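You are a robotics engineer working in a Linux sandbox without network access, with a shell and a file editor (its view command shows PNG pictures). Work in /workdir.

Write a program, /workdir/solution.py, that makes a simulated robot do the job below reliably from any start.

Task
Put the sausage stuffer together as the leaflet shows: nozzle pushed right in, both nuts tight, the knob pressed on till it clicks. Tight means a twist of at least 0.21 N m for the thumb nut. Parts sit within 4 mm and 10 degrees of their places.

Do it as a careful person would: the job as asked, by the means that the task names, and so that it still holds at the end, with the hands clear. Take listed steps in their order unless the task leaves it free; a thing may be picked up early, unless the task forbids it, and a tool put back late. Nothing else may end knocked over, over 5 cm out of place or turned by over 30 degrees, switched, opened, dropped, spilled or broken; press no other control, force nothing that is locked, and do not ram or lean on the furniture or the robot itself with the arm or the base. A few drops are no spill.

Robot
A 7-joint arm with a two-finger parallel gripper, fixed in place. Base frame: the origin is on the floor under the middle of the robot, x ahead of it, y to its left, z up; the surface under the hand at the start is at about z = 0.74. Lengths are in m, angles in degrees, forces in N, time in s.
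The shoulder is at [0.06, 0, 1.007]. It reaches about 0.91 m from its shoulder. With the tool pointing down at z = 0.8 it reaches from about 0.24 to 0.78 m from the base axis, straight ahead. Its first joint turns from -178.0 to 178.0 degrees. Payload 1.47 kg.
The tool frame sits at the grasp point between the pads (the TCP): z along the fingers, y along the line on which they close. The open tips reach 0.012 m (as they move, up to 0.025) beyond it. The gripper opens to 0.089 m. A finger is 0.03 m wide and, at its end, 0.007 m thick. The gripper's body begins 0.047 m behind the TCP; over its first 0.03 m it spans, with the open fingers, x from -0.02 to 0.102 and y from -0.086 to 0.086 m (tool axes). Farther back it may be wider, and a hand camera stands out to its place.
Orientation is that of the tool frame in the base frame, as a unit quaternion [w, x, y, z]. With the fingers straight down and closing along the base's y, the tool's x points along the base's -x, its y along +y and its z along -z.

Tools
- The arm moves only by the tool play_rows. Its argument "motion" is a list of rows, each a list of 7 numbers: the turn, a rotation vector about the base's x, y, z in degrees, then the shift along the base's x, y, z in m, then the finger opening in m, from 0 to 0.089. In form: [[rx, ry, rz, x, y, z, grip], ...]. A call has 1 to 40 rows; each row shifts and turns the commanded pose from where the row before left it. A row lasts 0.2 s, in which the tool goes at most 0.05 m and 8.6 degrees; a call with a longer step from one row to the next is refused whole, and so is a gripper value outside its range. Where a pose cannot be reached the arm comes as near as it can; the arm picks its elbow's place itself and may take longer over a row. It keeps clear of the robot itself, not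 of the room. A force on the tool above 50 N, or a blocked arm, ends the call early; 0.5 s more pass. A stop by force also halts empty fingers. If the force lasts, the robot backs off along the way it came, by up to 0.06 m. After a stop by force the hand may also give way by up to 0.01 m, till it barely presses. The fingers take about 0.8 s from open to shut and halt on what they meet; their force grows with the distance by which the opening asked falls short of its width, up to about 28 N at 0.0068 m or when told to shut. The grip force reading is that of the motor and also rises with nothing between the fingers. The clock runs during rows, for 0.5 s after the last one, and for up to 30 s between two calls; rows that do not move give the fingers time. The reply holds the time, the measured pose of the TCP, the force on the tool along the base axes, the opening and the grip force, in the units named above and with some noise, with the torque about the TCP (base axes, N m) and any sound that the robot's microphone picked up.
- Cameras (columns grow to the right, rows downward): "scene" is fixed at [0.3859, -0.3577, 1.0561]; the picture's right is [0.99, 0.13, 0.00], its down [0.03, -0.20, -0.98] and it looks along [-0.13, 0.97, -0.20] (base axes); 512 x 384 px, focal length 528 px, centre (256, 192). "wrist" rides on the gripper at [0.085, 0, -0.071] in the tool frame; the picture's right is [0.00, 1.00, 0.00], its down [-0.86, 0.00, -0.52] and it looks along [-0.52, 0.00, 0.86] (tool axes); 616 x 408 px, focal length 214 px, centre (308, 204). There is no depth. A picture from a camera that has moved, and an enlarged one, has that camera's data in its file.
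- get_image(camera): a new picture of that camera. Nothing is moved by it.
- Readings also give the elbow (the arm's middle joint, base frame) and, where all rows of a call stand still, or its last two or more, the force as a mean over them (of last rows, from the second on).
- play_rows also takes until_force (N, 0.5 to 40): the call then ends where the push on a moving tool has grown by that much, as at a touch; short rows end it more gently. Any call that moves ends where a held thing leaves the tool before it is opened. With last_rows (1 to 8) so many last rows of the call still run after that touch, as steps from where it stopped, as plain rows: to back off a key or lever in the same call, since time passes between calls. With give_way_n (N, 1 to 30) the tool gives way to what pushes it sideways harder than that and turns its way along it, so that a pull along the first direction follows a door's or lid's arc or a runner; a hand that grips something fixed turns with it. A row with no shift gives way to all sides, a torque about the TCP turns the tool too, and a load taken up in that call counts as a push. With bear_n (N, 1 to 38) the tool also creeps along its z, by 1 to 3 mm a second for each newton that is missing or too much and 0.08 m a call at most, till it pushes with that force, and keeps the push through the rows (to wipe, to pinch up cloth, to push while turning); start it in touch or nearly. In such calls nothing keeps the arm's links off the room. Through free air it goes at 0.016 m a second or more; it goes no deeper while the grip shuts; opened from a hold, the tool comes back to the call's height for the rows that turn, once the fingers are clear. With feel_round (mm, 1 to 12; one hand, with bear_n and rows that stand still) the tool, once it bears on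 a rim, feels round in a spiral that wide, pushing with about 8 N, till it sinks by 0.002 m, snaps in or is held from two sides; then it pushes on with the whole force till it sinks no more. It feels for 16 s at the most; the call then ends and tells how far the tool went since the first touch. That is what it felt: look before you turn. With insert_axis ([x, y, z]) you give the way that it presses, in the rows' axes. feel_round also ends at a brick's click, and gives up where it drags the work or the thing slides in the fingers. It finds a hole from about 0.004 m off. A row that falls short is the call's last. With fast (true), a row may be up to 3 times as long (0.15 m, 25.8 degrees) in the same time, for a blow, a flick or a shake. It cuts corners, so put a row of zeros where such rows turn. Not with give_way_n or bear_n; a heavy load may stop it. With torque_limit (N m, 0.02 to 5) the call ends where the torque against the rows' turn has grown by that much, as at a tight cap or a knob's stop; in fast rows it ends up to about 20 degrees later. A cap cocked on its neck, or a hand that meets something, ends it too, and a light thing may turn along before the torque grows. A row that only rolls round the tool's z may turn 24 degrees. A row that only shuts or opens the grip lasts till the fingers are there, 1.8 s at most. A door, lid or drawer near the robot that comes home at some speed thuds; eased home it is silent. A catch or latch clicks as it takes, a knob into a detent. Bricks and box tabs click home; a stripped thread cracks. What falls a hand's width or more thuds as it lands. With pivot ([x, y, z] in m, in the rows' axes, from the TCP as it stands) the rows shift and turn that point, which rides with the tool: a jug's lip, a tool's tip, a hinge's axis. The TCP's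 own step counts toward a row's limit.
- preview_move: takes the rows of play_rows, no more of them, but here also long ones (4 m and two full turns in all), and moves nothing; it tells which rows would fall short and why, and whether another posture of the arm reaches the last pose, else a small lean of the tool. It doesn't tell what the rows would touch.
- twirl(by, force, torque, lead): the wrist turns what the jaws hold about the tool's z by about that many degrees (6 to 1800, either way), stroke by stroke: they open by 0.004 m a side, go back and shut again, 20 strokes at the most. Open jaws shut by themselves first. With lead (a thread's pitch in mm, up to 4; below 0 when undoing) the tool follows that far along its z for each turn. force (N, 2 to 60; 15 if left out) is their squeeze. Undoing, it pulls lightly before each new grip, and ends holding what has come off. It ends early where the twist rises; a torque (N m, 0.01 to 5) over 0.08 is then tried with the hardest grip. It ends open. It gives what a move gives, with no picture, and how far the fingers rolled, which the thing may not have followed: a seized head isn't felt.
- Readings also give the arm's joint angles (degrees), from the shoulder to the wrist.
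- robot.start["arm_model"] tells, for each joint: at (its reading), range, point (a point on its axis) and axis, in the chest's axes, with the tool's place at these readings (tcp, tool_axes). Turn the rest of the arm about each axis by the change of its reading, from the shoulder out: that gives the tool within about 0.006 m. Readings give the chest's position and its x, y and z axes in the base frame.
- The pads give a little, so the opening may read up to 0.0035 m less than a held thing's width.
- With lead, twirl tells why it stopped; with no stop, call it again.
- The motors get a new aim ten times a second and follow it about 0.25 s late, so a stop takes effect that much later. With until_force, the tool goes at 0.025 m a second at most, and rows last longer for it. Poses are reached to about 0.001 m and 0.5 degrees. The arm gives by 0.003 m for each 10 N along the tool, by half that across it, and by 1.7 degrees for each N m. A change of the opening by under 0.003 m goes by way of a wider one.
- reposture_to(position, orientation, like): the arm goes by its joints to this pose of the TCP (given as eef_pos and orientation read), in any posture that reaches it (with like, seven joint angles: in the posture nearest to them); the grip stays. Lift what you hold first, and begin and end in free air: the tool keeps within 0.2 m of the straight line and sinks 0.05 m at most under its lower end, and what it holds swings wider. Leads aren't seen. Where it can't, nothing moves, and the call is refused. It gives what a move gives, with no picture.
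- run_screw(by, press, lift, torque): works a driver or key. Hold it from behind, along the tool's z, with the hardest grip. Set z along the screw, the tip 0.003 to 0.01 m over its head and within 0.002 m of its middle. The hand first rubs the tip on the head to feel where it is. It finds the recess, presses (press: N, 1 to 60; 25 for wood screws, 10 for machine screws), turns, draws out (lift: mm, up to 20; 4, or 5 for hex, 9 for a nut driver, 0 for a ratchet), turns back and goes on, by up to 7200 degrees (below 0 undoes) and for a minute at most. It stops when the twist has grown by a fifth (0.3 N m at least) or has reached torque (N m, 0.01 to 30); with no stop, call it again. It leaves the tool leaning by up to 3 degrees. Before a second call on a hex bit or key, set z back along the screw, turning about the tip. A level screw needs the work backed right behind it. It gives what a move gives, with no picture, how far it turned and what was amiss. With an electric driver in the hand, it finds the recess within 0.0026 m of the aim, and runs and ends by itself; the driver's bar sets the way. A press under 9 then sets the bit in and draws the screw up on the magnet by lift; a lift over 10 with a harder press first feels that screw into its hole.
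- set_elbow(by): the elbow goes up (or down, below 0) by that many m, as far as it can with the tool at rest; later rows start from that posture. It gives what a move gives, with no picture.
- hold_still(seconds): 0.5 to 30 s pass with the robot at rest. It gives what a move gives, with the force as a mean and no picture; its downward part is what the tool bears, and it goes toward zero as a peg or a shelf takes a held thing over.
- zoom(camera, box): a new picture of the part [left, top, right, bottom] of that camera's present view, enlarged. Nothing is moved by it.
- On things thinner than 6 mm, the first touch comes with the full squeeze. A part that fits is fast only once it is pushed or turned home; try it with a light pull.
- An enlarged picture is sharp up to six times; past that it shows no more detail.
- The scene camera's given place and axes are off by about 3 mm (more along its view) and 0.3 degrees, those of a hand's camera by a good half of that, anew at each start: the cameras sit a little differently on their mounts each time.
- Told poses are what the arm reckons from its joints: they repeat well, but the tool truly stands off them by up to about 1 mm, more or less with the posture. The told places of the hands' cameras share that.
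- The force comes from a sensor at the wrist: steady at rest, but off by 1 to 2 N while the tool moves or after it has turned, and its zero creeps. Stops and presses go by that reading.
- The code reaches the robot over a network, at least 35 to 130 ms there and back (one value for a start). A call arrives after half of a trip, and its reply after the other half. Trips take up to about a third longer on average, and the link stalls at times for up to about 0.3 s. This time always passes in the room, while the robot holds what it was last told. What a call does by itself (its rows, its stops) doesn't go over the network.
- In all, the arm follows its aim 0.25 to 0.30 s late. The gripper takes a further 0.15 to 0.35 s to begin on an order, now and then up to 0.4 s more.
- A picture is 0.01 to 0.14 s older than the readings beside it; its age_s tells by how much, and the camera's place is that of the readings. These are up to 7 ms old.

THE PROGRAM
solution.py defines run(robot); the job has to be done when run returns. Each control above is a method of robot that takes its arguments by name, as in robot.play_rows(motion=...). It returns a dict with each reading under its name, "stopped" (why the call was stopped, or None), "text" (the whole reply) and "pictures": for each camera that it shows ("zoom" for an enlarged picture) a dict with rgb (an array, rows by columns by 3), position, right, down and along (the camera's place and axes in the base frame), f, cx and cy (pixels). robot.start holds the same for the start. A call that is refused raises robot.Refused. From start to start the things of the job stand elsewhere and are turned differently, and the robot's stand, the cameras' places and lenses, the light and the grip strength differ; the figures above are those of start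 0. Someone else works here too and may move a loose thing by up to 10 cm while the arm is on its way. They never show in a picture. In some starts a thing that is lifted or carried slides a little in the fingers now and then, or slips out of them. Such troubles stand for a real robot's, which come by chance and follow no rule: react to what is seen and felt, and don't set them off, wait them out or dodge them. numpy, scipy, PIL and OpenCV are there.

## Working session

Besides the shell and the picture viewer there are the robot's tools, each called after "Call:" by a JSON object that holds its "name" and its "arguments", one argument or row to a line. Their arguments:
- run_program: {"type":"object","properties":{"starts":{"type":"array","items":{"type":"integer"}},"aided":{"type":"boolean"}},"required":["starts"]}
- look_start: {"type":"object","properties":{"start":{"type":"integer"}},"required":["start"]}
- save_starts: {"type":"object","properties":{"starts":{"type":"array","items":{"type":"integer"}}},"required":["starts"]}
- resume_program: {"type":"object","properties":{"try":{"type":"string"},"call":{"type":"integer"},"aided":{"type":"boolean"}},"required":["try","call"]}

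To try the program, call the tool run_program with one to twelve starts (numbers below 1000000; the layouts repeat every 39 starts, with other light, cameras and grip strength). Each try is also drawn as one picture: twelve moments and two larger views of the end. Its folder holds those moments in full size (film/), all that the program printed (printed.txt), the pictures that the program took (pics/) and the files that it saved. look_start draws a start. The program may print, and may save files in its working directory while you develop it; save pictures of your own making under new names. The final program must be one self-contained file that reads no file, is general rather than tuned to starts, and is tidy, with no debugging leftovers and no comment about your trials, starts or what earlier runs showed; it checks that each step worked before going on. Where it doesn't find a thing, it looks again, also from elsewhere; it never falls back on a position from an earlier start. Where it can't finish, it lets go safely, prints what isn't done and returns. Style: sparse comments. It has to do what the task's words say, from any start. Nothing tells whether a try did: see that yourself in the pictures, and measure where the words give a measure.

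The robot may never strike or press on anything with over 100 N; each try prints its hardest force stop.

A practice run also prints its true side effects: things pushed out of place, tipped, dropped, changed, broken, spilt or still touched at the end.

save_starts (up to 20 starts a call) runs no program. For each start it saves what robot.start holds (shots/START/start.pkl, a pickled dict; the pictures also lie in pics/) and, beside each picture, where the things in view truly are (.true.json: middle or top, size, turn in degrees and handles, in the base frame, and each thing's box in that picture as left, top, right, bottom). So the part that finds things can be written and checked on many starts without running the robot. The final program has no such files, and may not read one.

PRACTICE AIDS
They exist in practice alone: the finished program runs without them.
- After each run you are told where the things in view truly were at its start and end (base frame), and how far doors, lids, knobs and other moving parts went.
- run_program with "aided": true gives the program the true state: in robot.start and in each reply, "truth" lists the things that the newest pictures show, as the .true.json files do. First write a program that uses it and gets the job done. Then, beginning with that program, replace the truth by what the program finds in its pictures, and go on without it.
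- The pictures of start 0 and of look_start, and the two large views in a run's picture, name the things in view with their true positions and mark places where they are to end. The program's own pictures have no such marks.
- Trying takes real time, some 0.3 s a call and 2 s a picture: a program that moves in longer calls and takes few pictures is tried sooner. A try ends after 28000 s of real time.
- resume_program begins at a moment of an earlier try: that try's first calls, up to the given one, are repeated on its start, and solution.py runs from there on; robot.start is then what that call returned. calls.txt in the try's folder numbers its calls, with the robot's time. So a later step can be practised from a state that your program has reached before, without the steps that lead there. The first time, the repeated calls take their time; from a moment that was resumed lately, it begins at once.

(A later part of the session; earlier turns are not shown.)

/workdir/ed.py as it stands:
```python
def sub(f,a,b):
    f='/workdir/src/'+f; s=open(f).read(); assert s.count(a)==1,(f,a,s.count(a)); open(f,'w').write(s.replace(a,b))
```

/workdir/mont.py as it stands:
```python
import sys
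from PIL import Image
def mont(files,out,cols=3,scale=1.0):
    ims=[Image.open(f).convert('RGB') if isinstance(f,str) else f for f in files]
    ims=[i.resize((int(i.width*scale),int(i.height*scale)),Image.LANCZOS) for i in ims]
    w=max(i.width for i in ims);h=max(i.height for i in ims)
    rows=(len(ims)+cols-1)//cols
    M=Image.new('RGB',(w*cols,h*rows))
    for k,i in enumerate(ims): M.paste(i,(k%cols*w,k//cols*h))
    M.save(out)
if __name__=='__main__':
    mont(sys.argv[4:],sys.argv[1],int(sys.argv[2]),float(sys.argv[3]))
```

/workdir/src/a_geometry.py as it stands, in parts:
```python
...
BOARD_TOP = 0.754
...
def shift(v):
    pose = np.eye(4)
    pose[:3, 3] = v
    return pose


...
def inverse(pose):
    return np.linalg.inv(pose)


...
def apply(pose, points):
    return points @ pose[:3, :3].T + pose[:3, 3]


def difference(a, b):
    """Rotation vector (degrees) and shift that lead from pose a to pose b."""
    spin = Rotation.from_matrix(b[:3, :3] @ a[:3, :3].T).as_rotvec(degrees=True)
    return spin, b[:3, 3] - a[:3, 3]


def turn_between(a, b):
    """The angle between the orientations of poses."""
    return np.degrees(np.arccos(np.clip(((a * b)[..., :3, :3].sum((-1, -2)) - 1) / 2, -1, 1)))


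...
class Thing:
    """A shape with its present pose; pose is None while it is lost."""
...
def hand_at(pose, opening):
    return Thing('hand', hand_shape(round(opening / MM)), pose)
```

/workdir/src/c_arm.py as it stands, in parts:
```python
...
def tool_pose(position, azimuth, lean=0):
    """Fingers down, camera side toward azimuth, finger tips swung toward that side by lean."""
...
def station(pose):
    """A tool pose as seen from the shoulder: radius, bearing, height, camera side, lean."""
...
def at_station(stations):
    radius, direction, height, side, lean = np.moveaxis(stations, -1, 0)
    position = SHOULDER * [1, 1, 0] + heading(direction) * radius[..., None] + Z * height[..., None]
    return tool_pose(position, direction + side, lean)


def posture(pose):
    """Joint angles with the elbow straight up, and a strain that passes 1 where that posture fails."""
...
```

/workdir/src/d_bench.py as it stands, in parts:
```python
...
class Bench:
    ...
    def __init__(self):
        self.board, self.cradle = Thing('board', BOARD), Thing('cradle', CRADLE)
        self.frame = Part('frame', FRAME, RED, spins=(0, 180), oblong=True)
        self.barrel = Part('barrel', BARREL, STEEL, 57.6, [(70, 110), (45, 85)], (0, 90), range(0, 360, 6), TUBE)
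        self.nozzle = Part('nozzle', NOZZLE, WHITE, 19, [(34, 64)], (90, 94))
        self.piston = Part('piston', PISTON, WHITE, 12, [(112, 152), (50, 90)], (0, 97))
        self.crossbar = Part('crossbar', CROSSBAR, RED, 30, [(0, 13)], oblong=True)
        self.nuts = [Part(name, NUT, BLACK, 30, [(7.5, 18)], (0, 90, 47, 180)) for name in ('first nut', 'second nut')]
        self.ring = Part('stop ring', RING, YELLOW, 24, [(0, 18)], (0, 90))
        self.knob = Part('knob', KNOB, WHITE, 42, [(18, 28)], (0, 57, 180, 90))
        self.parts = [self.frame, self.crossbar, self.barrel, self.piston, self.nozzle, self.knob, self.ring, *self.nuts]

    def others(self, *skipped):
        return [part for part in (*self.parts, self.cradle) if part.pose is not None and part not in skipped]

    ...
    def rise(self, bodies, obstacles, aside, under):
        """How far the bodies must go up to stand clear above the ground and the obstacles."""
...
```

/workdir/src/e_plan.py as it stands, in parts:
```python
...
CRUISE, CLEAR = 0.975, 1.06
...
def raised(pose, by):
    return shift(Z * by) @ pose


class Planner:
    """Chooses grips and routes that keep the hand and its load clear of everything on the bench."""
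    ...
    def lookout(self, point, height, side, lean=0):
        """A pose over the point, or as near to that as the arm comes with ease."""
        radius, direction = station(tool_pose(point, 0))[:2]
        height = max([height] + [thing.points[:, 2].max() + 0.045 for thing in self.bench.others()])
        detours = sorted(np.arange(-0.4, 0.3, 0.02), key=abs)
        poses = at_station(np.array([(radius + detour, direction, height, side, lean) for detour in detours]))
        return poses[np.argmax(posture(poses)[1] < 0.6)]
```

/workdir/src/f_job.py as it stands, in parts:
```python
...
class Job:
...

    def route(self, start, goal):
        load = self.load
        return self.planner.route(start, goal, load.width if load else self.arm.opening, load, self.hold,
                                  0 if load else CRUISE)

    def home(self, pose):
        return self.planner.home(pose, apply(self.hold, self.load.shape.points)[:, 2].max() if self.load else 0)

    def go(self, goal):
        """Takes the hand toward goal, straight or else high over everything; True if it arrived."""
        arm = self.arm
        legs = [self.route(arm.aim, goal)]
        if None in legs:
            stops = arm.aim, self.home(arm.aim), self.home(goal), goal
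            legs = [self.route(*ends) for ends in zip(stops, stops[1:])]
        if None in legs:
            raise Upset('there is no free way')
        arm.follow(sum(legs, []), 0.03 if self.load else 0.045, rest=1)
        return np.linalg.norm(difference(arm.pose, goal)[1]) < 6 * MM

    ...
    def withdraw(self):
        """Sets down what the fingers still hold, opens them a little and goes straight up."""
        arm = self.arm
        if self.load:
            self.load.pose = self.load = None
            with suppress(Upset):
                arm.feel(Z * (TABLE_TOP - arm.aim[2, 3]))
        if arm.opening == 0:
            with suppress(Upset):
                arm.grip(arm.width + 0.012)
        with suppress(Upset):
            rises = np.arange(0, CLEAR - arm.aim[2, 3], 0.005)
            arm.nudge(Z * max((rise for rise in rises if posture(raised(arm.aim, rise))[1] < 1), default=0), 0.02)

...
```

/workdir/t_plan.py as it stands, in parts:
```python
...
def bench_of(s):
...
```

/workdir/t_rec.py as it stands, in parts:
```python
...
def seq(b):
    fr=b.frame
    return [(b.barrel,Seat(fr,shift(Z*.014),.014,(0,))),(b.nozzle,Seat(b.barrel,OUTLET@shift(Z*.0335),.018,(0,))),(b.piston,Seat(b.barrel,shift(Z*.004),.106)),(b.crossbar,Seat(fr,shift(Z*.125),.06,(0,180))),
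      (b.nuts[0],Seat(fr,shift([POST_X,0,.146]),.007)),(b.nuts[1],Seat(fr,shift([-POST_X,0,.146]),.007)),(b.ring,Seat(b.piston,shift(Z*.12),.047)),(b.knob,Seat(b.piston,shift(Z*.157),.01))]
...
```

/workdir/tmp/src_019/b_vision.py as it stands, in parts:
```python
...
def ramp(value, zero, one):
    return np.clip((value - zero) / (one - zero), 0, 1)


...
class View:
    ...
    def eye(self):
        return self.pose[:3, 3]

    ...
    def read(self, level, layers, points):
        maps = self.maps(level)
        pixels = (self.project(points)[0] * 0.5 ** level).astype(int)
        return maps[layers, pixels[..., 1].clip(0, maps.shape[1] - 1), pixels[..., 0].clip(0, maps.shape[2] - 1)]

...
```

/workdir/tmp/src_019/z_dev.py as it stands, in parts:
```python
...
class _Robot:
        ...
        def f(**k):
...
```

```bash
cd /workdir && ls runs | tr '\n' ' '; echo; grep -H "left the tool" runs/*/log.txt | cut -c1-220; echo; cat t_plan.py; cat t_rec.py; cat t_ly.py; cat vt.py
```

```text
002_start0 004_start4 005_start4 006_start13 007_start13 008_start13 009_start13 010_start13 011_start13 012_start13 013_start13 014_start13 015_start13 016_start0 016_start1 016_start11 016_start17 016_start18 016_start19 016_start22 016_start3 017_start0 017_start11 017_start19 017_start22 018_start0 018_start1 018_start17 018_start3 019_start11 019_start13 019_start17 019_start18 019_start21 019_start22 019_start3 019_start9 020_start0 021_start41 021_start44 021_start45 021_start46 021_start47 021_start49 021_start51 021_start53 
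runs/017_start0/log.txt:  #206 travel<insert<carry t=352/442 p=[0.4751, 0.4201, 0.9638] F=[-0.9, 1.0, 0.1] g=0.0 q=[39, 24, 8, 86, -3, 70, 79] stopped in row 8: the held thing left the tool; the commanded pose is 
runs/018_start3/log.txt:  #41 travel<insert<carry t=119/131 p=[0.2767, 0.6567, 1.0053] F=[0.6, 0.3, 0.5] g=0.0 q=[57, 40, 27, 60, -20, 73, 14] stopped in row 7: the held thing left the tool; the commanded pose is 
runs/018_start3/log.txt:  #257 travel<insert<carry t=831/1084 p=[0.3987, 0.5515, 0.9968] F=[-0.9, 0.4, -0.8] g=0.0 q=[42, 30, 21, 76, -6, 67, -28] stopped in row 24: the held thing left the tool; the commanded pose is he
runs/019_start11/log.txt:  #213 go<travel<insert t=695/1007 p=[0.3418, 0.0533, 0.953] F=[-0.3, -0.1, 0.2] g=0.0 q=[14, -27, -4, 144, 0, 73, 10] stopped in row 12: the held thing left the tool; the commanded pose is heard
runs/019_start18/log.txt:  #259 go<travel<insert t=660/916 p=[0.5016, 0.0419, 0.9511] F=[0.2, -0.1, -0.3] g=0.0 q=[29, -4, -24, 124, -2, 60, 1] stopped in row 17: the held thing left the tool; the commanded pose is heard
runs/019_start3/log.txt:  #202 nudge<withdraw<attempt t=614/879 p=[0.4842, 0.3455, 0.799] F=[-1.1, 3.0, 0.6] g=0.0 q=[67, 38, -11, 106, -58, 64, 138] stopped in row 2: the held thing left the tool; the commanded pose is 
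runs/019_start3/log.txt:  #203 go<travel<overlook t=614/880 p=[0.4842, 0.3463, 0.801] F=[-0.7, 3.4, 1.3] g=0.0 q=[67, 38, -11, 106, -58, 64, 138] stopped in row 1: the held thing left the tool; the commanded pose is 
runs/021_start46/log.txt:  #41 _insert2<carry<bring t=111/169 p=[0.2299, 0.4591, 1.0276] F=[0.4, -0.3, -0.7] g=0.0 q=[63, 2, 7, 105, 0, 73, 103] stopped in row 13: the held thing left the tool; the commanded pose is hear

from vt import *
import os
log=lambda *a:None
def truths(s):
    tr={}
    for f in glob.glob(f'shots/{s}/**/*.true.json',recursive=True):
        j=json.load(open(f))
        for t in (j if isinstance(j,list) else j.get('things',j)): tr[(t['name'],tuple(t['centre']))]=t
    for f in glob.glob(f'runs/016_start{s}/v*.pkl'):
        for t in pickle.load(open(f,'rb'))['truth'] or []: tr[(t['name'],tuple(t['centre']))]=t
    out=[]
    for t in tr.values():
        if not any(o['name']==t['name'] and np.linalg.norm(np.subtract(o['centre'],t['centre']))<0.01 for o in out): out.append(t)
    return out
def bench_of(s):
    b=Bench(); tr=truths(s)
    f=[t for t in tr if 'frame' in t['name']]
    if not f: return None
    b.frame.pose=from_truth(f[0]).pose
    b.board.pose=b.frame.pose@shift([0,-0.03,0])
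    b.nozzle.pose=b.frame.pose@shift([-0.27,0,0.017])@turn(X*90); b.cradle.pose=b.nozzle.pose
    for p in b.parts[1:]:
        c=[t for t in tr if t['name'].split()[-1]==p.name.split()[-1]]
        if c and p is not b.nozzle:
            t=c[0]; tr.remove(t); p.pose=from_truth(t).pose
            if t['tilt']>5:
                a=np.radians(t['tilt']); p.pose=shift(t['centre'])@swing(Z,-b.board.pose[:3,1]*np.sin(a)+Z*np.cos(a))@shift(-p.middle)
    return b
if __name__=='__main__':
  for s in map(int,sys.argv[1:]):
    b=bench_of(s)
    if b is None: print(s,'no frame'); continue
    pl=Planner(b); tool=pl.lookout(b.frame.centre,1.0,0); fr=b.frame
    seq=[(b.barrel,Seat(fr,shift(Z*.014),.014,(0,))),(b.nozzle,Seat(b.barrel,OUTLET@shift(Z*.0335),.018,(0,))),(b.piston,Seat(b.barrel,shift(Z*.004),.106)),(b.crossbar,Seat(fr,shift(Z*.125),.06,(0,180))),
      (b.nuts[0],Seat(fr,shift([POST_X,0,.146]),.007)),(b.nuts[1],Seat(fr,shift([-POST_X,0,.146]),.007)),(b.ring,Seat(b.piston,shift(Z*.12),.047)),(b.knob,Seat(b.piston,shift(Z*.157),.01))]
    out=[]
    for p,seat in seq:
        if p.pose is not None:
            t0=time.time()
            if p.tilts[0]==0 and p.tilt>10:
                plan=pl.plan(p,pl.parking(p,0),tool); out.append(f'{p.name} TIPPED '+('no' if not plan else f'{station(plan.pick)[[0,3,4]].round(2)}>{station(plan.place)[[0,3,4]].round(2)}'))
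            else:
                plan=pl.plan(p,[seat],tool); tag=''
                if not plan: tag="BLOCKED(%s) "%pl.feasible(p,[seat],tool,b.loose(p))
                f=lambda T:'%.2f/%.0f/%.0f'%tuple(station(T)[[0,3,4]])
                out.append(f'{p.name[-6:]} {tag}'+('NONE' if not plan else f'{f(plan.pick)}>{f(plan.place)} o{(plan.opening-p.width)*1000:.0f}')+f' {time.time()-t0:.0f}s')
                if plan: tool=plan.place
        p.pose=seat.pose; p.seat=seat
    print(s,' | '.join(out),flush=True)
# offline: can a dropped part be brought back, from random resting poses?
from t_plan import *
import multiprocessing as mp
def seq(b):
    fr=b.frame
    return [(b.barrel,Seat(fr,shift(Z*.014),.014,(0,))),(b.nozzle,Seat(b.barrel,OUTLET@shift(Z*.0335),.018,(0,))),(b.piston,Seat(b.barrel,shift(Z*.004),.106)),(b.crossbar,Seat(fr,shift(Z*.125),.06,(0,180))),
      (b.nuts[0],Seat(fr,shift([POST_X,0,.146]),.007)),(b.nuts[1],Seat(fr,shift([-POST_X,0,.146]),.007)),(b.ring,Seat(b.piston,shift(Z*.12),.047)),(b.knob,Seat(b.piston,shift(Z*.157),.01))]
def trial(arg):
    k,tilt,seed=arg; rng=np.random.default_rng(seed)
    b=None
    while b is None or any(p.pose is None for p in b.parts): s=int(rng.integers(26)); b=bench_of(s)
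    pl=Planner(b); tool=pl.lookout(b.frame.centre,1.0,0); sq=seq(b)
    for p,seat in sq[:k]: p.pose=seat.pose; p.seat=seat
    p,seat=sq[k]
    while True:
        loc=np.array([rng.uniform(-.25,.25),rng.uniform(-.16,.06),0]); spot=apply(b.frame.pose,loc)
        R=turn(Z*rng.uniform(0,360))@turn(X*tilt)@turn(Z*(rng.choice([70,-70]) if p is b.barrel and tilt==90 else 0))
        P=R@shift(-p.middle); p.pose=shift([*spot[:2],b.support(spot)-apply(P,p.shape.points)[:,2].min()])@P
        pts=p.points
        if np.ptp(b.support(pts))>0: continue
        if min((o.solids[...,:3]@pts.T+o.solids[...,3:]).max(1).min() for o in b.others(p) if o is not b.frame or b.support(spot)<0.76)>0.001 and not (b.support(spot)>0.76 and (b.frame.solids[1:,:,:3]@pts.T+b.frame.solids[1:,:,3:]).max(1).min()<0.001): break
    t0=time.time(); out=''
    def move(seats):
        nonlocal out
        def one(seats):
            nonlocal out
            plan=pl.plan(p,seats,tool)
            if not plan:
                keep={o:o.pose for o in b.loose(p)}
                for o in keep: o.pose=None
                plan=pl.plan(p,seats,tool); out+='B'
                for o in keep: o.pose=keep[o]
            if not plan: out+=' FAIL'; return False
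            p.pose=plan.seat.pose; out+=' %.0f>%.0f'%(station(plan.pick)[4],station(plan.place)[4]); return True
        if not pl.feasible(p,seats,tool,b.loose(p)):
            out+=' S'
            if not one(pl.stages(p,seats,tool)): return False
        return one(seats)
    ok=True
    for t,beyond in ((90,120),(0,10)):
        if ok and p.tilts[0]==0 and p.tilt>beyond: ok=move(pl.parking(p,t))
    ok=ok and move([seat])
    return ok,f'{p.name} {tilt} seed {seed} start {s} r={station(b.frame.pose)[0]:.2f} loc {np.round(loc[:2]*1000)} {out} {time.time()-t0:.0f}s'
if __name__=='__main__':
    n=int(sys.argv[1]); cases=[(0,0),(0,90),(0,180),(1,94),(2,0),(2,97),(3,0),(5,0),(5,47),(5,90),(5,180),(6,0),(6,90),(7,0),(7,57),(7,90),(7,180)]
    if len(sys.argv)>2: cases=eval(sys.argv[2])
    with mp.Pool(os.cpu_count()) as pool:
        for k,t in cases:
            r=pool.map(trial,[(k,t,1000*k+t*50+i) for i in range(n)])
            print('==',k,t,sum(o for o,_ in r),'/',n,flush=True)
            for o,m in r:
                if not o: print('   ',m)
            print('    e.g.',[m for o,m in r if o][:1])
from vt import *
import re
def lying_views(s,run='021'):
    out=[]
    for f in sorted(glob.glob(f'runs/{run}_start{s}/v*.pkl')):
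        d=pickle.load(open(f,'rb'))
        t=[t for t in d['truth'] or [] if 'barrel' in t['name'] and t['tilt']>30]
        if t: out.append((f,d['who'],t[0]))
    return out
if __name__=='__main__':
    ims=[]
    for s in (44,45,46,47,49):
        L=lying_views(s); print(s,len(L)); print(L[0][2]); k=0
        for f,who,t in L:
            v=loadview(f)
            if 'study' in who and np.linalg.norm(v.project(np.array(t['centre']))[0]-v.size/2)<90 and k<4:
                ims.append(Image.fromarray(v.raw)); k+=1; print('   ',f,t['centre'],t['yaw'],t['tilt'])
    mont(ims,'tmp/ly.png',4,0.65)
# offline helpers
import pickle,glob,json,time,sys
src=''.join(open(f).read() for f in sorted(glob.glob('/workdir/src/[a-y]_*.py')))
exec(compile(src,'core','exec'))
from PIL import Image
from mont import mont
def qpose(p,q):
    T=shift(p);T[:3,:3]=Rotation.from_quat([*q[1:],q[0]]).as_matrix();return T
def loadview(f,mount=None):
    d=pickle.load(open(f,'rb'))
    T=qpose(d['pos'],d['quat']); mount=mount if mount is not None else d['mount'] if 'mount' in d else inverse(T)@camera_pose(d['pic'])
    v=View(d['pic'],mount,hand_at(T,d['grip']))
    v.raw=d['pic']['rgb'];v.truth=d.get('truth');return v
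SH={'frame':FRAME,'barrel':BARREL,'nozzle':NOZZLE,'piston':PISTON,'crossbar':CROSSBAR,'nut':NUT,'ring':RING,'knob':KNOB,'board':BOARD}
def from_truth(t):
    n=t['name'].split()[-1]
    if n not in SH: return None
    th=Thing(n,SH[n]); R=turn(Z*t['yaw'])
    if n=='nozzle': R=R@turn(X*90)
    elif t['tilt']>5: R=R@turn(X*t['tilt'])
    th.pose=shift(t['centre'])@R@shift(-th.middle)
    if n=='board': th.pose[2,3]=BOARD_TOP
    elif t['tilt']<5: th.pose[2,3]=t['foot_top_z'][0]
    return th
def draw(v,things,scale=2,hand=False,col=(0,255,0)):
    im=cv2.resize(v.raw,None,fx=scale,fy=scale,interpolation=cv2.INTER_CUBIC)
    for t in things:
        if t.pose is None: continue
        p,n,_=v.edge_points(t.shape,t.pose,[o for o in things if o is not t and o.pose is not None and o.name!='board'])
        for u in v.project(p)[0]: cv2.circle(im,tuple(int(x) for x in (u*scale-0.5)*8),6,col,-1,cv2.LINE_AA,3)
    if hand:
        h=v.hand; r=h.shape.outline(apply(inverse(h.pose),v.eye))
        u,d=v.project(apply(h.pose,r[:,:3]))
        for w in u[d>0.01]: cv2.circle(im,tuple(int(x) for x in w*scale),2,(255,0,255),-1)
    return Image.fromarray(im)
```

```bash
cd /workdir && cp -r src tmp/src_021 && cat > t_low.py <<'EOF'
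# offline: how much lower can loads travel with one via point?
from t_plan import *
from t_rec import seq
import multiprocessing as mp
def route(pl,ends,opening,load,hold,margin=0.028,under=0.02):
    legs=[]
    for a,b in zip(ends,ends[1:]):
        sw=b-a; L=np.linalg.norm((at_station(a)-at_station(b))[:2,3])
        legs.append(np.linspace(a,b,int(max(L/0.02,abs(sw[1]+sw[3])/8,abs(sw[4])/6))+2))
    st=np.concatenate([l[i>0:] for i,l in enumerate(legs)]); count=len(st)
    obstacles=pl.bench.others(load); h=np.full(count,min(ends[0][2],ends[-1][2]))
    for i,pose in enumerate(at_station(st)):
        h[i]=max(h[i],pose[2,3]+pl.bench.rise([hand_at(pose,opening),Thing('l',load.shape,pose@hold)],obstacles,margin,under))
    apart=abs(np.arange(count)[:,None]-np.arange(count))
    h=(h-0.025*np.maximum(apart-1,0)).max(1)
    h=np.minimum(np.maximum.accumulate(h),np.maximum.accumulate(h[::-1])[::-1])
    poses=at_station(np.c_[st[:,:2],h,st[:,3:]])
    if posture(poses)[1].max()<1: return np.array([at_station(ends[0]),*poses,at_station(ends[-1])])
def risk(pl,poses,load,hold):
    dt=np.maximum(np.linalg.norm(np.diff(poses[:,:3,3],axis=0),axis=1)/0.03,turn_between(poses[1:],poses[:-1])/8.3)*0.2
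    P=poses@hold; h=np.array([apply(p,load.shape.points)[:,2].min() for p in P])-BOARD_TOP
    y=apply(inverse(pl.bench.board.pose),(P@np.r_[load.middle,1])[:,:3])[:,1]
    harm=(h+0.01)*(1+2*ramp(abs(y),0.06,0.15))
    return (dt*(harm[1:]+harm[:-1])/2).sum(),dt.sum(),h.max()
def one(s):
    b=bench_of(s)
    if b is None or any(p.pose is None for p in b.parts): return ''
    pl=Planner(b); tool=pl.lookout(b.frame.centre,1.0,0); out=[]
    for p,seat in seq(b):
        plan=None if p.tilts[0]==0 and p.tilt>10 else pl.plan(p,[seat],tool)
        if plan:
            hold=inverse(plan.pick)@p.pose; a=station(raised(plan.pick,0.025)); g=station(shift(seat.way*(seat.depth+0.015))@plan.place)
            t0=time.time(); r0=route(pl,[a,g],p.width,p,hold); t1=time.time()-t0
            res=[]
            for x in np.arange(-0.24,0.25,0.06):
                for y in np.arange(-0.13,0.14,0.043):
                    for share in (0,0.5,1):
                        spot=apply(b.frame.pose,np.array([x,y+0.03,0])); v=a+share*(g-a); v[:2]=station(tool_pose(spot,0))[:2]
                        if np.linalg.norm((spot-p.centre)[:2])+np.hypot(x,y+.03)>np.linalg.norm((plan.place-plan.pick)[:2,3])+0.2: continue
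                        r=route(pl,[a,v,g],p.width,p,hold)
                        if r is not None: res.append((risk(pl,r,p,hold),x,y+.03,share))
            res.sort(); f=lambda r:'%.2f %.1fs h%.0f'%(r[0],r[1],r[2]*1000)
            loc=apply(inverse(b.frame.pose),p.centre)
            out.append(f'{s} {p.name:10s} at {np.round(loc[:2]*1000)} straight {f(risk(pl,r0,p,hold)) if r0 is not None else None} | best {f(res[0][0]) if res else None} {np.round(res[0][1:],2) if res else None} ({t1:.2f}s)')
            tool=plan.place
        p.pose=seat.pose; p.seat=seat
    return '\n'.join(out)
if __name__=='__main__':
    with mp.Pool(2) as pool:
        for r in pool.imap(one,list(map(int,sys.argv[1:]))): print(r,flush=True)
EOF
OMP_NUM_THREADS=1 timeout 560 python3 t_low.py 0 3 11 19 22 17 9 13
```

```text
0 barrel     at [-145.   45.] straight None | best 0.39 2.7s h173 [-0.12  0.03  1.  ] (0.05s)
0 piston     at [ -24. -130.] straight 0.24 1.5s h144 | best 0.22 1.5s h144 [ 0.  -0.1  0. ] (0.04s)
0 crossbar   at [188.   3.] straight 0.39 2.4s h205 | best 0.37 2.7s h205 [ 0.18 -0.1   0.  ] (0.02s)
0 first nut  at [ 94. -95.] straight 0.21 1.5s h173 | best 0.21 1.5s h173 [ 0.06 -0.06  0.  ] (0.03s)
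0 stop ring  at [  61. -167.] straight 0.43 2.0s h205 | best 0.42 2.0s h205 [ 0.   -0.01  1.  ] (0.03s)
0 knob       at [ 278. -158.] straight 0.41 2.7s h205 | best 0.39 2.7s h205 [ 0.06 -0.06  0.  ] (0.04s)
3 barrel     at [-152.  -23.] straight None | best 0.53 4.0s h172 [ 0.  -0.1  0.5] (0.09s)
3 nozzle     at [-270.  -44.] straight 0.38 3.2s h168 | best 0.15 2.3s h66 [-0.06 -0.1   0.  ] (0.02s)
3 piston     at [377. -76.] straight 0.38 3.3s h173 | best 0.30 3.6s h144 [ 0.  -0.1  1. ] (0.04s)
3 crossbar   at [237.  49.] straight 0.47 2.8s h205 | best 0.41 3.3s h205 [0.24 0.03 0.5 ] (0.02s)
3 second nut at [245. -67.] straight 0.50 3.0s h208 | best 0.41 3.2s h202 [ 0.  -0.1  1. ] (0.05s)
3 stop ring  at [ 162. -139.] straight 0.42 2.2s h206 | best 0.33 2.2s h206 [ 0.   -0.06  1.  ] (0.02s)
3 knob       at [ 322. -172.] straight 0.43 3.1s h206 | best 0.42 3.1s h206 [ 0.06 -0.06  0.5 ] (0.03s)
11 barrel     at [ -77. -135.] straight 0.37 2.5s h173 | best 0.08 1.3s h47 [ 0.  -0.1  0. ] (0.02s)
11 nozzle     at [-270.  -44.] straight 0.42 3.3s h168 | best 0.16 2.3s h66 [-0.12 -0.1   0.  ] (0.03s)
11 piston     at [157.  24.] straight 0.31 2.1s h173 | best 0.31 2.1s h173 [0.12 0.03 0.  ] (0.02s)
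11 crossbar   at [315.  23.] straight 0.45 3.2s h205 | best 0.40 3.2s h205 [0.18 0.03 0.5 ] (0.02s)
11 first nut  at [ 182. -130.] straight 0.27 1.8s h173 | best 0.24 2.1s h173 [ 0.18 -0.01  0.  ] (0.02s)
11 second nut at [ 251. -110.] straight 0.49 3.1s h205 | best 0.44 3.2s h205 [ 0.06 -0.1   0.5 ] (0.03s)
11 stop ring  at [  62. -177.] straight 0.54 2.2s h212 | best 0.53 2.3s h212 [ 0.06 -0.1   0.  ] (0.03s)
11 knob       at [ 342. -132.] straight 0.42 3.1s h205 | best 0.40 3.2s h205 [ 0.12 -0.1   1.  ] (0.03s)
19 barrel     at [ -73. -158.] straight 0.43 2.9s h173 | best 0.13 2.0s h47 [ 0.   -0.06  0.5 ] (0.03s)
19 nozzle     at [-270.  -44.] straight 0.41 3.3s h168 | best 0.15 2.3s h66 [-0.06 -0.1   0.  ] (0.03s)
19 piston     at [380. -49.] straight 0.36 3.4s h173 | best 0.33 3.7s h173 [ 0.06 -0.1   1.  ] (0.02s)
19 crossbar   at [  72. -158.] straight 0.40 2.0s h205 | best 0.37 1.9s h205 [ 0.   -0.06  1.  ] (0.02s)
19 first nut  at [ 66. -93.] straight 0.31 2.0s h203 | best 0.29 1.9s h203 [ 0.06 -0.06  0.5 ] (0.02s)
19 second nut at [ 223. -176.] straight 0.55 3.2s h212 | best 0.52 3.1s h211 [ 0.06 -0.06  0.  ] (0.04s)
19 stop ring  at [-171.  -10.] straight 0.35 2.2s h205 | best 0.34 2.1s h205 [-0.12 -0.01  0.5 ] (0.03s)
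19 knob       at [ 303. -173.] straight 0.42 3.0s h205 | best 0.42 3.0s h205 [ 0.18 -0.06  1.  ] (0.03s)
22 barrel     at [-145.   45.] straight None | best 0.40 2.9s h173 [-0.18  0.03  1.  ] (0.03s)
22 nozzle     at [-270.  -44.] straight 0.38 3.2s h168 | best 0.15 2.3s h66 [-0.06 -0.1   0.  ] (0.03s)
22 piston     at [ 166. -169.] straight 0.35 2.3s h173 | best 0.27 2.3s h144 [ 0.  -0.1  1. ] (0.03s)
22 first nut  at [ 238. -112.] straight 0.24 1.9s h173 | best 0.23 1.9s h173 [ 0.12 -0.01  0.  ] (0.02s)
22 second nut at [ 314. -120.] straight 0.55 3.6s h205 | best 0.53 3.5s h205 [ 0.12 -0.06  0.5 ] (0.04s)
22 stop ring  at [-214. -169.] straight 0.39 2.4s h205 | best 0.38 2.6s h205 [-0.18 -0.06  1.  ] (0.03s)
22 knob       at [ 379. -119.] straight 0.41 3.3s h205 | best 0.41 3.4s h205 [ 0.12 -0.1   1.  ] (0.04s)
17 barrel     at [-145.   44.] straight 0.43 2.8s h173 | best 0.39 2.8s h130 [0.   0.11 0.  ] (0.02s)
17 nozzle     at [-270.  -44.] straight 0.60 3.8s h198 | best 0.52 3.9s h173 [-0.24  0.03  0.  ] (0.04s)
17 piston     at [-162.  -82.] straight 0.32 2.2s h173 | best 0.23 2.2s h144 [ 0.  -0.1  0. ] (0.03s)
17 crossbar   at [332. -63.] straight 0.43 2.9s h205 | best 0.36 3.1s h205 [ 0.12 -0.1   0.5 ] (0.02s)
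17 first nut  at [  57. -136.] straight 0.33 1.8s h180 | best 0.29 1.7s h180 [ 0.06 -0.06  1.  ] (0.02s)
17 knob       at [ 321. -179.] straight 0.43 3.2s h205 | best 0.42 3.1s h205 [ 0.24 -0.1   1.  ] (0.03s)
9 barrel     at [-145.   45.] straight 0.43 2.8s h173 | best 0.40 2.9s h173 [-0.18  0.03  1.  ] (0.02s)
9 piston     at [  18. -166.] straight 0.28 1.7s h144 | best 0.27 1.7s h144 [ 0.   -0.01  0.  ] (0.03s)
9 crossbar   at [190.  40.] straight 0.38 2.2s h205 | best 0.35 2.2s h205 [0.18 0.03 0.5 ] (0.02s)
9 first nut  at [  99. -171.] straight 0.32 1.8s h173 | best 0.32 1.9s h173 [ 0.12 -0.1   1.  ] (0.03s)
9 second nut at [ 184. -116.] straight 0.48 2.8s h205 | best 0.44 2.6s h205 [ 0.06 -0.06  0.  ] (0.05s)
9 knob       at [ 315. -173.] straight 0.43 3.0s h205 | best 0.42 3.0s h205 [ 0.06 -0.06  0.  ] (0.04s)
```

```bash
cd /workdir && cat > t_low2.py <<'EOF'
from t_low import *
def one(s):
    b=bench_of(s)
    if b is None or any(p.pose is None for p in b.parts): return ''
    pl=Planner(b); tool=pl.lookout(b.frame.centre,1.0,0); out=[]
    for p,seat in seq(b)[:3]:
        plan=None if p.tilts[0]==0 and p.tilt>10 else pl.plan(p,[seat],tool)
        if plan:
            hold=inverse(plan.pick)@p.pose; A=raised(plan.pick,0.025); G=shift(seat.way*(seat.depth+0.015))@plan.place; a,g=station(A),station(G)
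            f=lambda r:'%.2f %.1fs h%.0f'%(r[0],r[1],r[2]*1000)
            msg=f'{s} {p.name:7s} at {np.round(apply(inverse(b.frame.pose),p.centre)[:2]*1000)} side {a[3]:.0f}>{g[3]:.0f}'
            xs=apply(inverse(b.board.pose),np.array([A[:3,3],G[:3,3]]))[:,0]
            for margin in (0.028,0.016):
                res=[]
                for y in np.arange(-0.12,0.121,0.02):
                    for use in ((0,),(1,),(0,1)):
                        for shares in ((0,0),(0,1),(1,1)):
                            vs=[]
                            for k in use:
                                v=a+shares[k]*(g-a); v[:2]=station(tool_pose(apply(b.board.pose,np.array([xs[k],y,0])),0))[:2]; vs.append(v)
                            r=route(pl,[a,*vs,g],p.width,p,hold,margin)
                            if r is not None: res.append((risk(pl,r,p,hold),round(y,2),use,shares))
                res.sort()
                msg+=f' | {f(res[0][0])} {res[0][1:]}' if res else ' | none'
            out.append(msg.replace('np.float64',''))
            tool=plan.place
        p.pose=seat.pose; p.seat=seat
    return '\n'.join(out)
if __name__=='__main__':
    with mp.Pool(2) as pool:
        for r in pool.imap(one,list(map(int,sys.argv[1:]))): print(r,flush=True)
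EOF
OMP_NUM_THREADS=1 timeout 560 python3 t_low2.py 0 1 2 3 4 5 6 7 8 9 10 11 12 13 14 15 16 17 18 19 20 21 22 23 24 25
```

```text
0 barrel  at [-145.   45.] side -132>-147 | 0.40 2.9s h173 ((0.02), (0,), (0, 0)) | 0.24 2.3s h100 ((0.12), (1,), (0, 1))
0 piston  at [ -24. -130.] side -9>-2 | 0.21 1.6s h144 ((-0.06), (0, 1), (0, 0)) | 0.20 1.5s h144 ((-0.04), (1,), (0, 0))
1 barrel  at [-151. -170.] side -44>113 | 0.45 5.4s h103 ((0.12), (0, 1), (1, 1)) | 0.33 5.0s h69 ((0.12), (0, 1), (1, 1))
1 piston  at [ -23. -108.] side 10>2 | 0.19 1.5s h144 ((-0.06), (0, 1), (0, 0)) | 0.17 1.4s h144 ((-0.04), (1,), (0, 0))
2 barrel  at [ -60. -116.] side 81>67 | 0.09 1.3s h47 ((-0.08), (0, 1), (0, 1)) | 0.07 1.1s h53 ((-0.04), (1,), (0, 0))
2 nozzle  at [-270.  -44.] side 129>148 | 0.35 3.4s h147 ((-0.06), (0,), (0, 0)) | 0.30 3.1s h143 ((-0.02), (0,), (0, 0))
2 piston  at [  69. -139.] side 7>-3 | 0.20 1.8s h144 ((-0.06), (0, 1), (1, 1)) | 0.19 1.8s h144 ((-0.04), (0, 1), (0, 0))
3 barrel  at [-152.  -23.] side 16>-92 | 0.34 4.4s h81 ((-0.06), (0, 1), (0, 1)) | 0.20 4.3s h53 ((-0.06), (0, 1), (1, 1))
3 nozzle  at [-270.  -44.] side 142>161 | 0.18 2.6s h65 ((-0.08), (0,), (0, 0)) | 0.14 2.3s h60 ((-0.02), (0,), (0, 0))
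3 piston  at [377. -76.] side 4>-3 | 0.27 3.7s h144 ((-0.06), (0, 1), (1, 1)) | 0.26 3.7s h144 ((-0.06), (0, 1), (1, 1))
4 barrel  at [-145.   45.] side -132>-147 | 0.40 2.9s h173 ((0.02), (0,), (0, 0)) | 0.24 2.3s h100 ((0.12), (1,), (0, 1))
4 piston  at [ -61. -119.] side -12>-7 | 0.21 1.7s h144 ((-0.06), (0, 1), (1, 1)) | 0.18 1.6s h144 ((-0.04), (0, 1), (1, 1))
5 barrel  at [-145.   44.] side 99>86 | 0.22 2.1s h53 ((0.12), (0, 1), (0, 1)) | 0.13 2.5s h69 ((-0.04), (0, 1), (0, 0))
5 nozzle  at [-270.  -44.] side 145>169 | 0.36 3.1s h140 ((-0.04), (0,), (0, 0)) | 0.25 2.7s h118 ((-0.08), (1,), (0, 1))
5 piston  at [ -97. -163.] side 5>-3 | 0.23 2.1s h144 ((-0.06), (0, 1), (1, 1)) | 0.20 1.7s h145 ((-0.1), (0,), (0, 0))
6 barrel  at [-156. -174.] side -25>-110 | 0.24 3.7s h75 ((-0.06), (0, 1), (0, 1)) | 0.21 3.7s h53 ((-0.06), (0, 1), (0, 1))
6 nozzle  at [-270.  -44.] side 140>162 | 0.20 2.6s h60 ((-0.12), (1,), (0, 1)) | 0.14 2.3s h60 ((-0.02), (0,), (0, 0))
6 piston  at [260. 111.] side -4>-2 | 0.34 4.1s h144 ((-0.06), (0, 1), (1, 1)) | 0.30 4.1s h144 ((-0.06), (0, 1), (1, 1))
7 barrel  at [ -44. -153.] side -65>-113 | 0.13 1.7s h69 ((-0.1), (1,), (0, 0)) | 0.11 1.7s h47 ((-0.1), (1,), (0, 0))
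7 nozzle  at [-270.  -44.] side 134>154 | 0.20 2.6s h60 ((-0.12), (1,), (0, 1)) | 0.14 2.3s h60 ((-0.02), (0,), (0, 0))
7 piston  at [ 140. -165.] side 8>1 | 0.24 2.4s h144 ((-0.06), (0, 1), (1, 1)) | 0.22 2.4s h144 ((-0.04), (0, 1), (0, 0))
8 barrel  at [-158.    6.] side -39>-118 | 0.20 3.5s h69 ((-0.06), (0, 1), (0, 1)) | 0.17 3.6s h53 ((-0.06), (0, 1), (1, 1))
8 nozzle  at [-270.  -44.] side 131>148 | 0.20 2.7s h60 ((-0.1), (1,), (0, 0)) | 0.14 2.3s h60 ((-0.02), (0,), (0, 0))
8 piston  at [ 371. -112.] side 5>1 | 0.33 3.8s h144 ((-0.06), (0, 1), (1, 1)) | 0.26 3.7s h144 ((-0.06), (0, 1), (1, 1))
9 barrel  at [-145.   45.] side 93>80 | 0.22 2.1s h53 ((0.12), (0, 1), (0, 1)) | 0.14 2.5s h75 ((-0.04), (0, 1), (0, 0))
9 piston  at [  18. -166.] side -5>-2 | 0.27 1.8s h144 ((-0.06), (0, 1), (0, 0)) | 0.22 1.5s h144 ((-0.12), (0,), (1, 1))
10 barrel  at [-145.   44.] side 89>77 | 0.20 2.9s h69 ((-0.06), (0, 1), (1, 1)) | 0.14 2.7s h53 ((-0.06), (0, 1), (0, 0))
10 nozzle  at [-270.  -44.] side 132>155 | 0.20 2.6s h60 ((-0.12), (1,), (0, 1)) | 0.14 2.3s h60 ((-0.02), (0,), (0, 0))
10 piston  at [199. -17.] side 8>4 | 0.25 2.9s h144 ((-0.06), (0, 1), (0, 1)) | 0.23 2.6s h144 ((-0.08), (1,), (0, 1))
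11 barrel  at [ -77. -135.] side 71>86 | 0.08 1.3s h47 ((-0.08), (1,), (0, 0)) | 0.07 1.2s h47 ((-0.06), (1,), (0, 0))
11 nozzle  at [-270.  -44.] side 132>160 | 0.22 2.9s h60 ((-0.1), (0, 1), (0, 1)) | 0.15 2.4s h61 ((-0.04), (0,), (0, 0))
11 piston  at [157.  24.] side 10>6 | 0.24 2.8s h144 ((-0.06), (0, 1), (1, 1)) | 0.22 2.8s h144 ((-0.06), (0, 1), (1, 1))
12 barrel  at [  43. -172.] side 33>97 | 0.20 2.1s h54 ((-0.1), (1,), (0, 0)) | 0.12 1.9s h47 ((-0.1), (1,), (0, 0))
12 nozzle  at [-270.  -44.] side 140>172 | 0.21 2.6s h60 ((-0.12), (1,), (0, 1)) | 0.15 2.4s h61 ((-0.04), (0,), (0, 0))
12 piston  at [ 158. -165.] side 10>-1 | 0.27 2.6s h144 ((-0.06), (0, 1), (1, 1)) | 0.23 2.2s h144 ((-0.06), (1,), (0, 1))


15 barrel  at [ -71. -163.] side -74>-109 | 0.13 1.7s h53 ((-0.04), (1,), (0, 1)) | 0.11 1.5s h53 ((-0.02), (1,), (0, 1))
15 piston  at [  47. -164.] side 2>6 | 0.26 1.7s h144 ((0.0), (1,), (0, 1)) | 0.22 1.9s h144 ((-0.08), (0, 1), (1, 1))
16 barrel  at [ -77. -179.] side -10>80 | 0.17 2.1s h47 ((-0.02), (1,), (0, 1)) | 0.13 1.7s h47 ((0.02), (1,), (0, 1))
16 nozzle  at [-270.  -44.] side 132>155 | 0.20 2.6s h60 ((-0.12), (1,), (0, 1)) | 0.14 2.3s h60 ((-0.02), (0,), (0, 0))
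16 piston  at [201.  -3.] side 8>-1 | 0.25 3.0s h144 ((-0.06), (0, 1), (1, 1)) | 0.24 3.0s h144 ((-0.06), (0, 1), (1, 1))
17 barrel  at [-145.   44.] side 91>81 | 0.22 2.1s h53 ((0.12), (0, 1), (0, 1)) | 0.16 1.9s h47 ((0.12), (0, 1), (0, 1))
17 nozzle  at [-270.  -44.] side 132>160 | 0.54 4.0s h180 ((0.06), (0,), (0, 0)) | 0.46 3.7s h171 ((0.04), (0,), (0, 0))
17 piston  at [-162.  -82.] side 4>2 | 0.21 2.2s h144 ((-0.06), (0, 1), (1, 1)) | 0.20 2.1s h144 ((-0.06), (1,), (0, 1))
18 barrel  at [  20. -140.] side 1>70 | 0.11 1.7s h53 ((-0.1), (1,), (0, 0)) | 0.10 1.6s h53 ((0.04), (1,), (0, 1))
18 nozzle  at [-270.  -44.] side 129>148 | 0.20 2.6s h60 ((-0.12), (1,), (0, 1)) | 0.14 2.3s h60 ((-0.02), (0,), (0, 0))
18 piston  at [148.  91.] side 10>6 | 0.28 3.2s h144 ((-0.06), (0, 1), (1, 1)) | 0.27 3.2s h144 ((-0.06), (0, 1), (1, 1))
19 barrel  at [ -73. -158.] side 2>102 | 0.19 2.8s h53 ((-0.08), (1,), (0, 0)) | 0.17 2.2s h69 ((0.0), (1,), (0, 1))
19 nozzle  at [-270.  -44.] side 128>151 | 0.20 2.6s h60 ((-0.12), (1,), (0, 1)) | 0.14 2.3s h60 ((-0.02), (0,), (0, 0))
19 piston  at [380. -49.] side 7>10 | 0.31 4.2s h144 ((-0.08), (0, 1), (1, 1)) | 0.26 4.0s h144 ((-0.06), (0, 1), (0, 1))
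20 barrel  at [-145.   44.] side 98>90 | 0.19 2.9s h69 ((-0.06), (0, 1), (0, 1)) | 0.15 2.7s h53 ((-0.06), (0, 1), (0, 0))
20 nozzle  at [-270.  -44.] side 140>172 | 0.21 2.6s h60 ((-0.12), (1,), (0, 1)) | 0.15 2.4s h61 ((-0.04), (0,), (0, 0))
20 piston  at [142.  -2.] side -1>-4 | 0.23 2.6s h144 ((-0.06), (0, 1), (1, 1)) | 0.21 2.5s h144 ((-0.06), (0, 1), (1, 1))
21 barrel  at [-135. -136.] side -19>-97 | 0.21 3.4s h75 ((-0.06), (0, 1), (0, 1)) | 0.18 3.3s h53 ((-0.06), (0, 1), (0, 0))
21 nozzle  at [-270.  -44.] side 140>172 | 0.21 2.6s h60 ((-0.12), (1,), (0, 1)) | 0.15 2.4s h61 ((-0.04), (0,), (0, 0))
21 piston  at [131.  96.] side -5>-2 | 0.28 3.2s h144 ((-0.06), (0, 1), (1, 1)) | 0.23 2.9s h144 ((-0.04), (0, 1), (0, 1))
22 barrel  at [-145.   45.] side 91>76 | 0.20 2.9s h69 ((-0.06), (0, 1), (0, 1)) | 0.13 2.5s h69 ((-0.04), (0, 1), (0, 0))
22 nozzle  at [-270.  -44.] side 137>157 | 0.20 2.6s h60 ((-0.12), (1,), (0, 1)) | 0.14 2.3s h60 ((-0.02), (0,), (0, 0))
22 piston  at [ 166. -169.] side -3>-1 | 0.25 2.6s h144 ((-0.06), (0, 1), (1, 1)) | 0.23 2.2s h144 ((-0.04), (1,), (0, 1))
23 barrel  at [-145.   45.] side 93>80 | 0.20 2.9s h69 ((-0.06), (0, 1), (0, 1)) | 0.14 2.7s h53 ((-0.06), (0, 1), (0, 0))
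23 nozzle  at [-270.  -44.] side 137>160 | 0.20 2.6s h60 ((-0.12), (1,), (0, 1)) | 0.14 2.3s h60 ((-0.02), (0,), (0, 0))
23 piston  at [ 271. -152.] side 7>-0 | 0.26 3.2s h144 ((-0.06), (0, 1), (1, 1)) | 0.25 3.2s h144 ((-0.06), (0, 1), (1, 1))

25 barrel  at [  57. -154.] side 2>88 | 0.17 2.6s h69 ((-0.08), (1,), (0, 0)) | 0.15 2.4s h53 ((0.0), (1,), (0, 1))
25 nozzle  at [-270.  -44.] side 142>161 | 0.18 2.6s h65 ((-0.08), (0,), (0, 0)) | 0.14 2.3s h60 ((-0.02), (0,), (0, 0))
25 piston  at [345. -38.] side 0>3 | 0.27 3.7s h144 ((-0.06), (0, 1), (1, 1)) | 0.25 3.3s h144 ((-0.06), (1,), (0, 1))
```

```bash
cd /workdir && cat ed.py && python3 - <<'EOF'
from ed import sub
import re
s=open('src/e_plan.py').read()
a=s.index("    def route(self"); b=s.index("    def home(self")
new='''    def path(self, stops, bodies, obstacles, margin, floor):
        """Tool poses by way of these stations, no higher than need be. bodies: what moves, in the tool frame."""
        stations = []
        for first, last in zip(stops, stops[1:]):
            sweep, length = last - first, np.linalg.norm((at_station(last) - at_station(first))[:2, 3])
            stations += [*np.linspace(first, last, int(max(length / 0.02, abs(sweep[1] + sweep[3]) / 8, abs(sweep[4]) / 6)) + 2)]
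        stations = np.array(stations)
        needs = [self.bench.rise([Thing(body.name, body.shape, pose @ body.pose) for body in bodies], obstacles, margin, margin)
                 for pose in at_station(stations)]
        heights = np.maximum(stations[:, 2] + needs, max(min(stops[0][2], stops[-1][2]), floor))
        apart = abs(np.arange(len(heights))[:, None] - np.arange(len(heights)))
        heights = (heights - 0.025 * np.maximum(apart - 1, 0)).max(1)
        stations[:, 2] = np.minimum(np.maximum.accumulate(heights), np.maximum.accumulate(heights[::-1])[::-1])
        return at_station(stations)

    def detours(self, start, goal):
        """Lists of stations by which to go along the board instead of straight."""
        board, ends = self.bench.board.pose, np.array([station(start), station(goal)])
        for lane in np.arange(-0.12, 0.13, 0.03):
            corners = apply(board, apply(inverse(board), np.array([start, goal])[:, :3, 3]) * X + Y * lane)
            first, last = (np.c_[np.tile(corner[:2], (2, 1)), ends[:, 2:]] for corner in station(tool_pose(corners, [0, 0])))
            yield from ([corner] for corner in (*first, *last))
            yield from ([first[i], last[j]] for i, j in ((0, 0), (0, 1), (1, 1)))

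    def hazard(self, poses, load):
        """How long the load is carried how high, with the board's edges counting most."""
        rows = np.maximum(np.linalg.norm(np.diff(poses[:, :3, 3], axis=0), axis=1) / 0.025,
                          turn_between(poses[1:], poses[:-1]) / 8)
        points = np.array([apply(inverse(self.bench.board.pose) @ pose, load.points) for pose in poses])
        harm = (points[..., 2].min(1) + 0.01) * (1 + 2 * ramp(abs(points[..., 1].mean(1)), 0.06, 0.15))
        return rows @ (harm[1:] + harm[:-1])

    def route(self, start, goal, opening, load=None, hold=None, lowest=0, thorough=False):
        """Tool poses from start to goal; None if the arm cannot do it. thorough: seek the lowest way for the load."""
        first, last = station(start), station(goal)
        if np.linalg.norm(difference(start, goal)[1][:2]) < 0.012 and turn_between(start, goal) < 8:
            return [goal]
        bodies = [hand_at(np.eye(4), opening)] + ([Thing('load', load.shape, hold)] if load else [])
        ways = [[], *(self.detours(start, goal) if thorough else [])]
        most_strain = max(1, posture(start)[1] + 0.05)
        for margin, floor in ((0.028, lowest), (0.02, 0), (0.013, 0), (0.007, 0))[bool(load):]:
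            paths = (self.path([first, *way, last], bodies, self.bench.others(load), margin, floor) for way in ways)
            paths = [np.array([start, *poses, goal]) for poses in paths if posture(poses)[1].max() < most_strain]
            if paths:
                return [*min(paths, key=lambda poses: thorough and self.hazard(poses, bodies[-1]))[1:]]
        return None

'''
open('src/e_plan.py','w').write(s[:a]+new+s[b:])
sub('f_job.py','''        load = self.load
        return self.planner.route(start, goal, load.width if load else self.arm.opening, load, self.hold,
                                  0 if load else CRUISE)
''','''        if self.load:
            return self.planner.route(start, goal, self.load.width, self.load, self.hold, thorough=True)
        return self.planner.route(start, goal, self.arm.opening, lowest=CRUISE)
''')
sub('f_job.py',"0.03 if self.load else 0.045","0.025 if self.load else 0.045")
sub('d_bench.py',"19, [(34, 64)], (90, 94))","19, [(58, 88), (46, 76), (40, 70), (28, 58), (34, 64)], (90, 94))")
EOF
cat > t_low3.py <<'EOF'
from t_plan import *
from t_rec import seq
import multiprocessing as mp
def one(s):
    b=bench_of(s)
    if b is None or any(p.pose is None for p in b.parts): return ''
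    pl=Planner(b); tool=pl.lookout(b.frame.centre,1.0,0); out=f'{s}'
    for p,seat in seq(b):
        t0=time.time()
        plan=None if p.tilts[0]==0 and p.tilt>10 else pl.plan(p,[seat],tool)
        if plan:
            t1=time.time()
            hold=inverse(plan.pick)@p.pose; A=raised(plan.pick,0.025); G=shift(seat.way*(seat.depth+0.015))@plan.place
            r=pl.route(A,G,p.width,p,hold,thorough=True)
            h=max(apply(P@hold,p.shape.points)[:,2].min() for P in r)-BOARD_TOP
            out+=f' | {p.name[-6:]} h{h*1000:.0f} n{len(r)} {t1-t0:.0f}+{time.time()-t1:.0f}s'
            tool=plan.place
        p.pose=seat.pose; p.seat=seat
    return out
if __name__=='__main__':
    with mp.Pool(2) as pool:
        for r in pool.imap(one,list(map(int,sys.argv[1:]))): print(r,flush=True)
EOF
OMP_NUM_THREADS=1 timeout 560 python3 t_low3.py 0 1 2 3 5 6 9 11 17 19 22 25
```

```text
def sub(f,a,b):
    f='/workdir/src/'+f; s=open(f).read(); assert s.count(a)==1,(f,a,s.count(a)); open(f,'w').write(s.replace(a,b))
0 | barrel h173 n16 1+5s | piston h144 n11 0+3s | ossbar h205 n19 0+2s | st nut h173 n8 0+2s | p ring h205 n13 0+3s | knob h205 n21 0+3s
1 | barrel h69 n35 0+7s | piston h144 n9 0+4s | ossbar h205 n19 0+3s | st nut h173 n14 0+2s | nd nut h173 n21 0+4s | p ring h205 n16 0+4s | knob h205 n24 0+3s
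2 | barrel h47 n12 0+2s | nozzle h144 n18 0+3s | piston h145 n12 0+3s | ossbar h205 n24 0+3s | st nut h173 n10 0+2s | nd nut h173 n27 0+4s | p ring h205 n14 0+3s | knob h205 n23 0+3s
3 | barrel h63 n29 0+4s | nozzle h62 n16 0+3s | piston h144 n29 1+4s | ossbar h205 n18 0+3s | nd nut h173 n27 0+4s | p ring h205 n16 0+3s | knob h205 n21 0+3s
5 | barrel h103 n21 0+3s | nozzle h119 n16 0+3s | piston h144 n18 0+3s | ossbar h205 n20 0+2s | st nut h173 n9 0+2s | nd nut h173 n25 0+3s | p ring h205 n14 0+2s | knob h205 n22 0+3s
6 | barrel h53 n27 0+4s | nozzle h62 n16 0+3s | piston h144 n33 0+3s | ossbar h205 n18 0+2s | st nut h173 n12 0+2s | nd nut h173 n21 0+4s | p ring h209 n31 1+6s | knob h205 n26 0+4s
9 | barrel h67 n25 0+3s | piston h144 n12 0+2s | ossbar h205 n14 0+2s | st nut h173 n13 0+3s | nd nut h173 n24 0+3s | knob h205 n25 0+3s
11 | barrel h47 n13 0+2s | nozzle h63 n20 0+3s | piston h144 n23 0+2s | ossbar h205 n21 0+3s | st nut h173 n13 0+2s | nd nut h173 n24 0+4s | p ring h208 n14 0+4s | knob h205 n21 0+3s
17 | barrel h53 n16 0+3s | nozzle h173 n23 0+4s | piston h144 n17 0+3s | ossbar h205 n29 0+3s | st nut h177 n11 0+3s | knob h205 n24 0+3s
19 | barrel h75 n15 0+4s | nozzle h62 n20 0+3s | piston h144 n32 0+3s | ossbar h205 n13 0+2s | st nut h173 n7 0+3s | nd nut h189 n23 0+4s | p ring h205 n13 0+3s | knob h205 n23 0+3s
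22 | barrel h53 n25 0+3s | nozzle h62 n16 0+4s | piston h144 n16 0+3s | st nut h173 n16 0+2s | nd nut h173 n31 0+4s | p ring h205 n20 0+3s | knob h205 n22 0+4s
25 | barrel h53 n18 0+3s | nozzle h62 n16 0+3s | piston h144 n26 1+3s | ossbar h205 n18 0+3s | st nut h173 n13 0+2s | nd nut h176 n21 0+4s | p ring h205 n11 0+3s | knob h205 n22 0+3s
```

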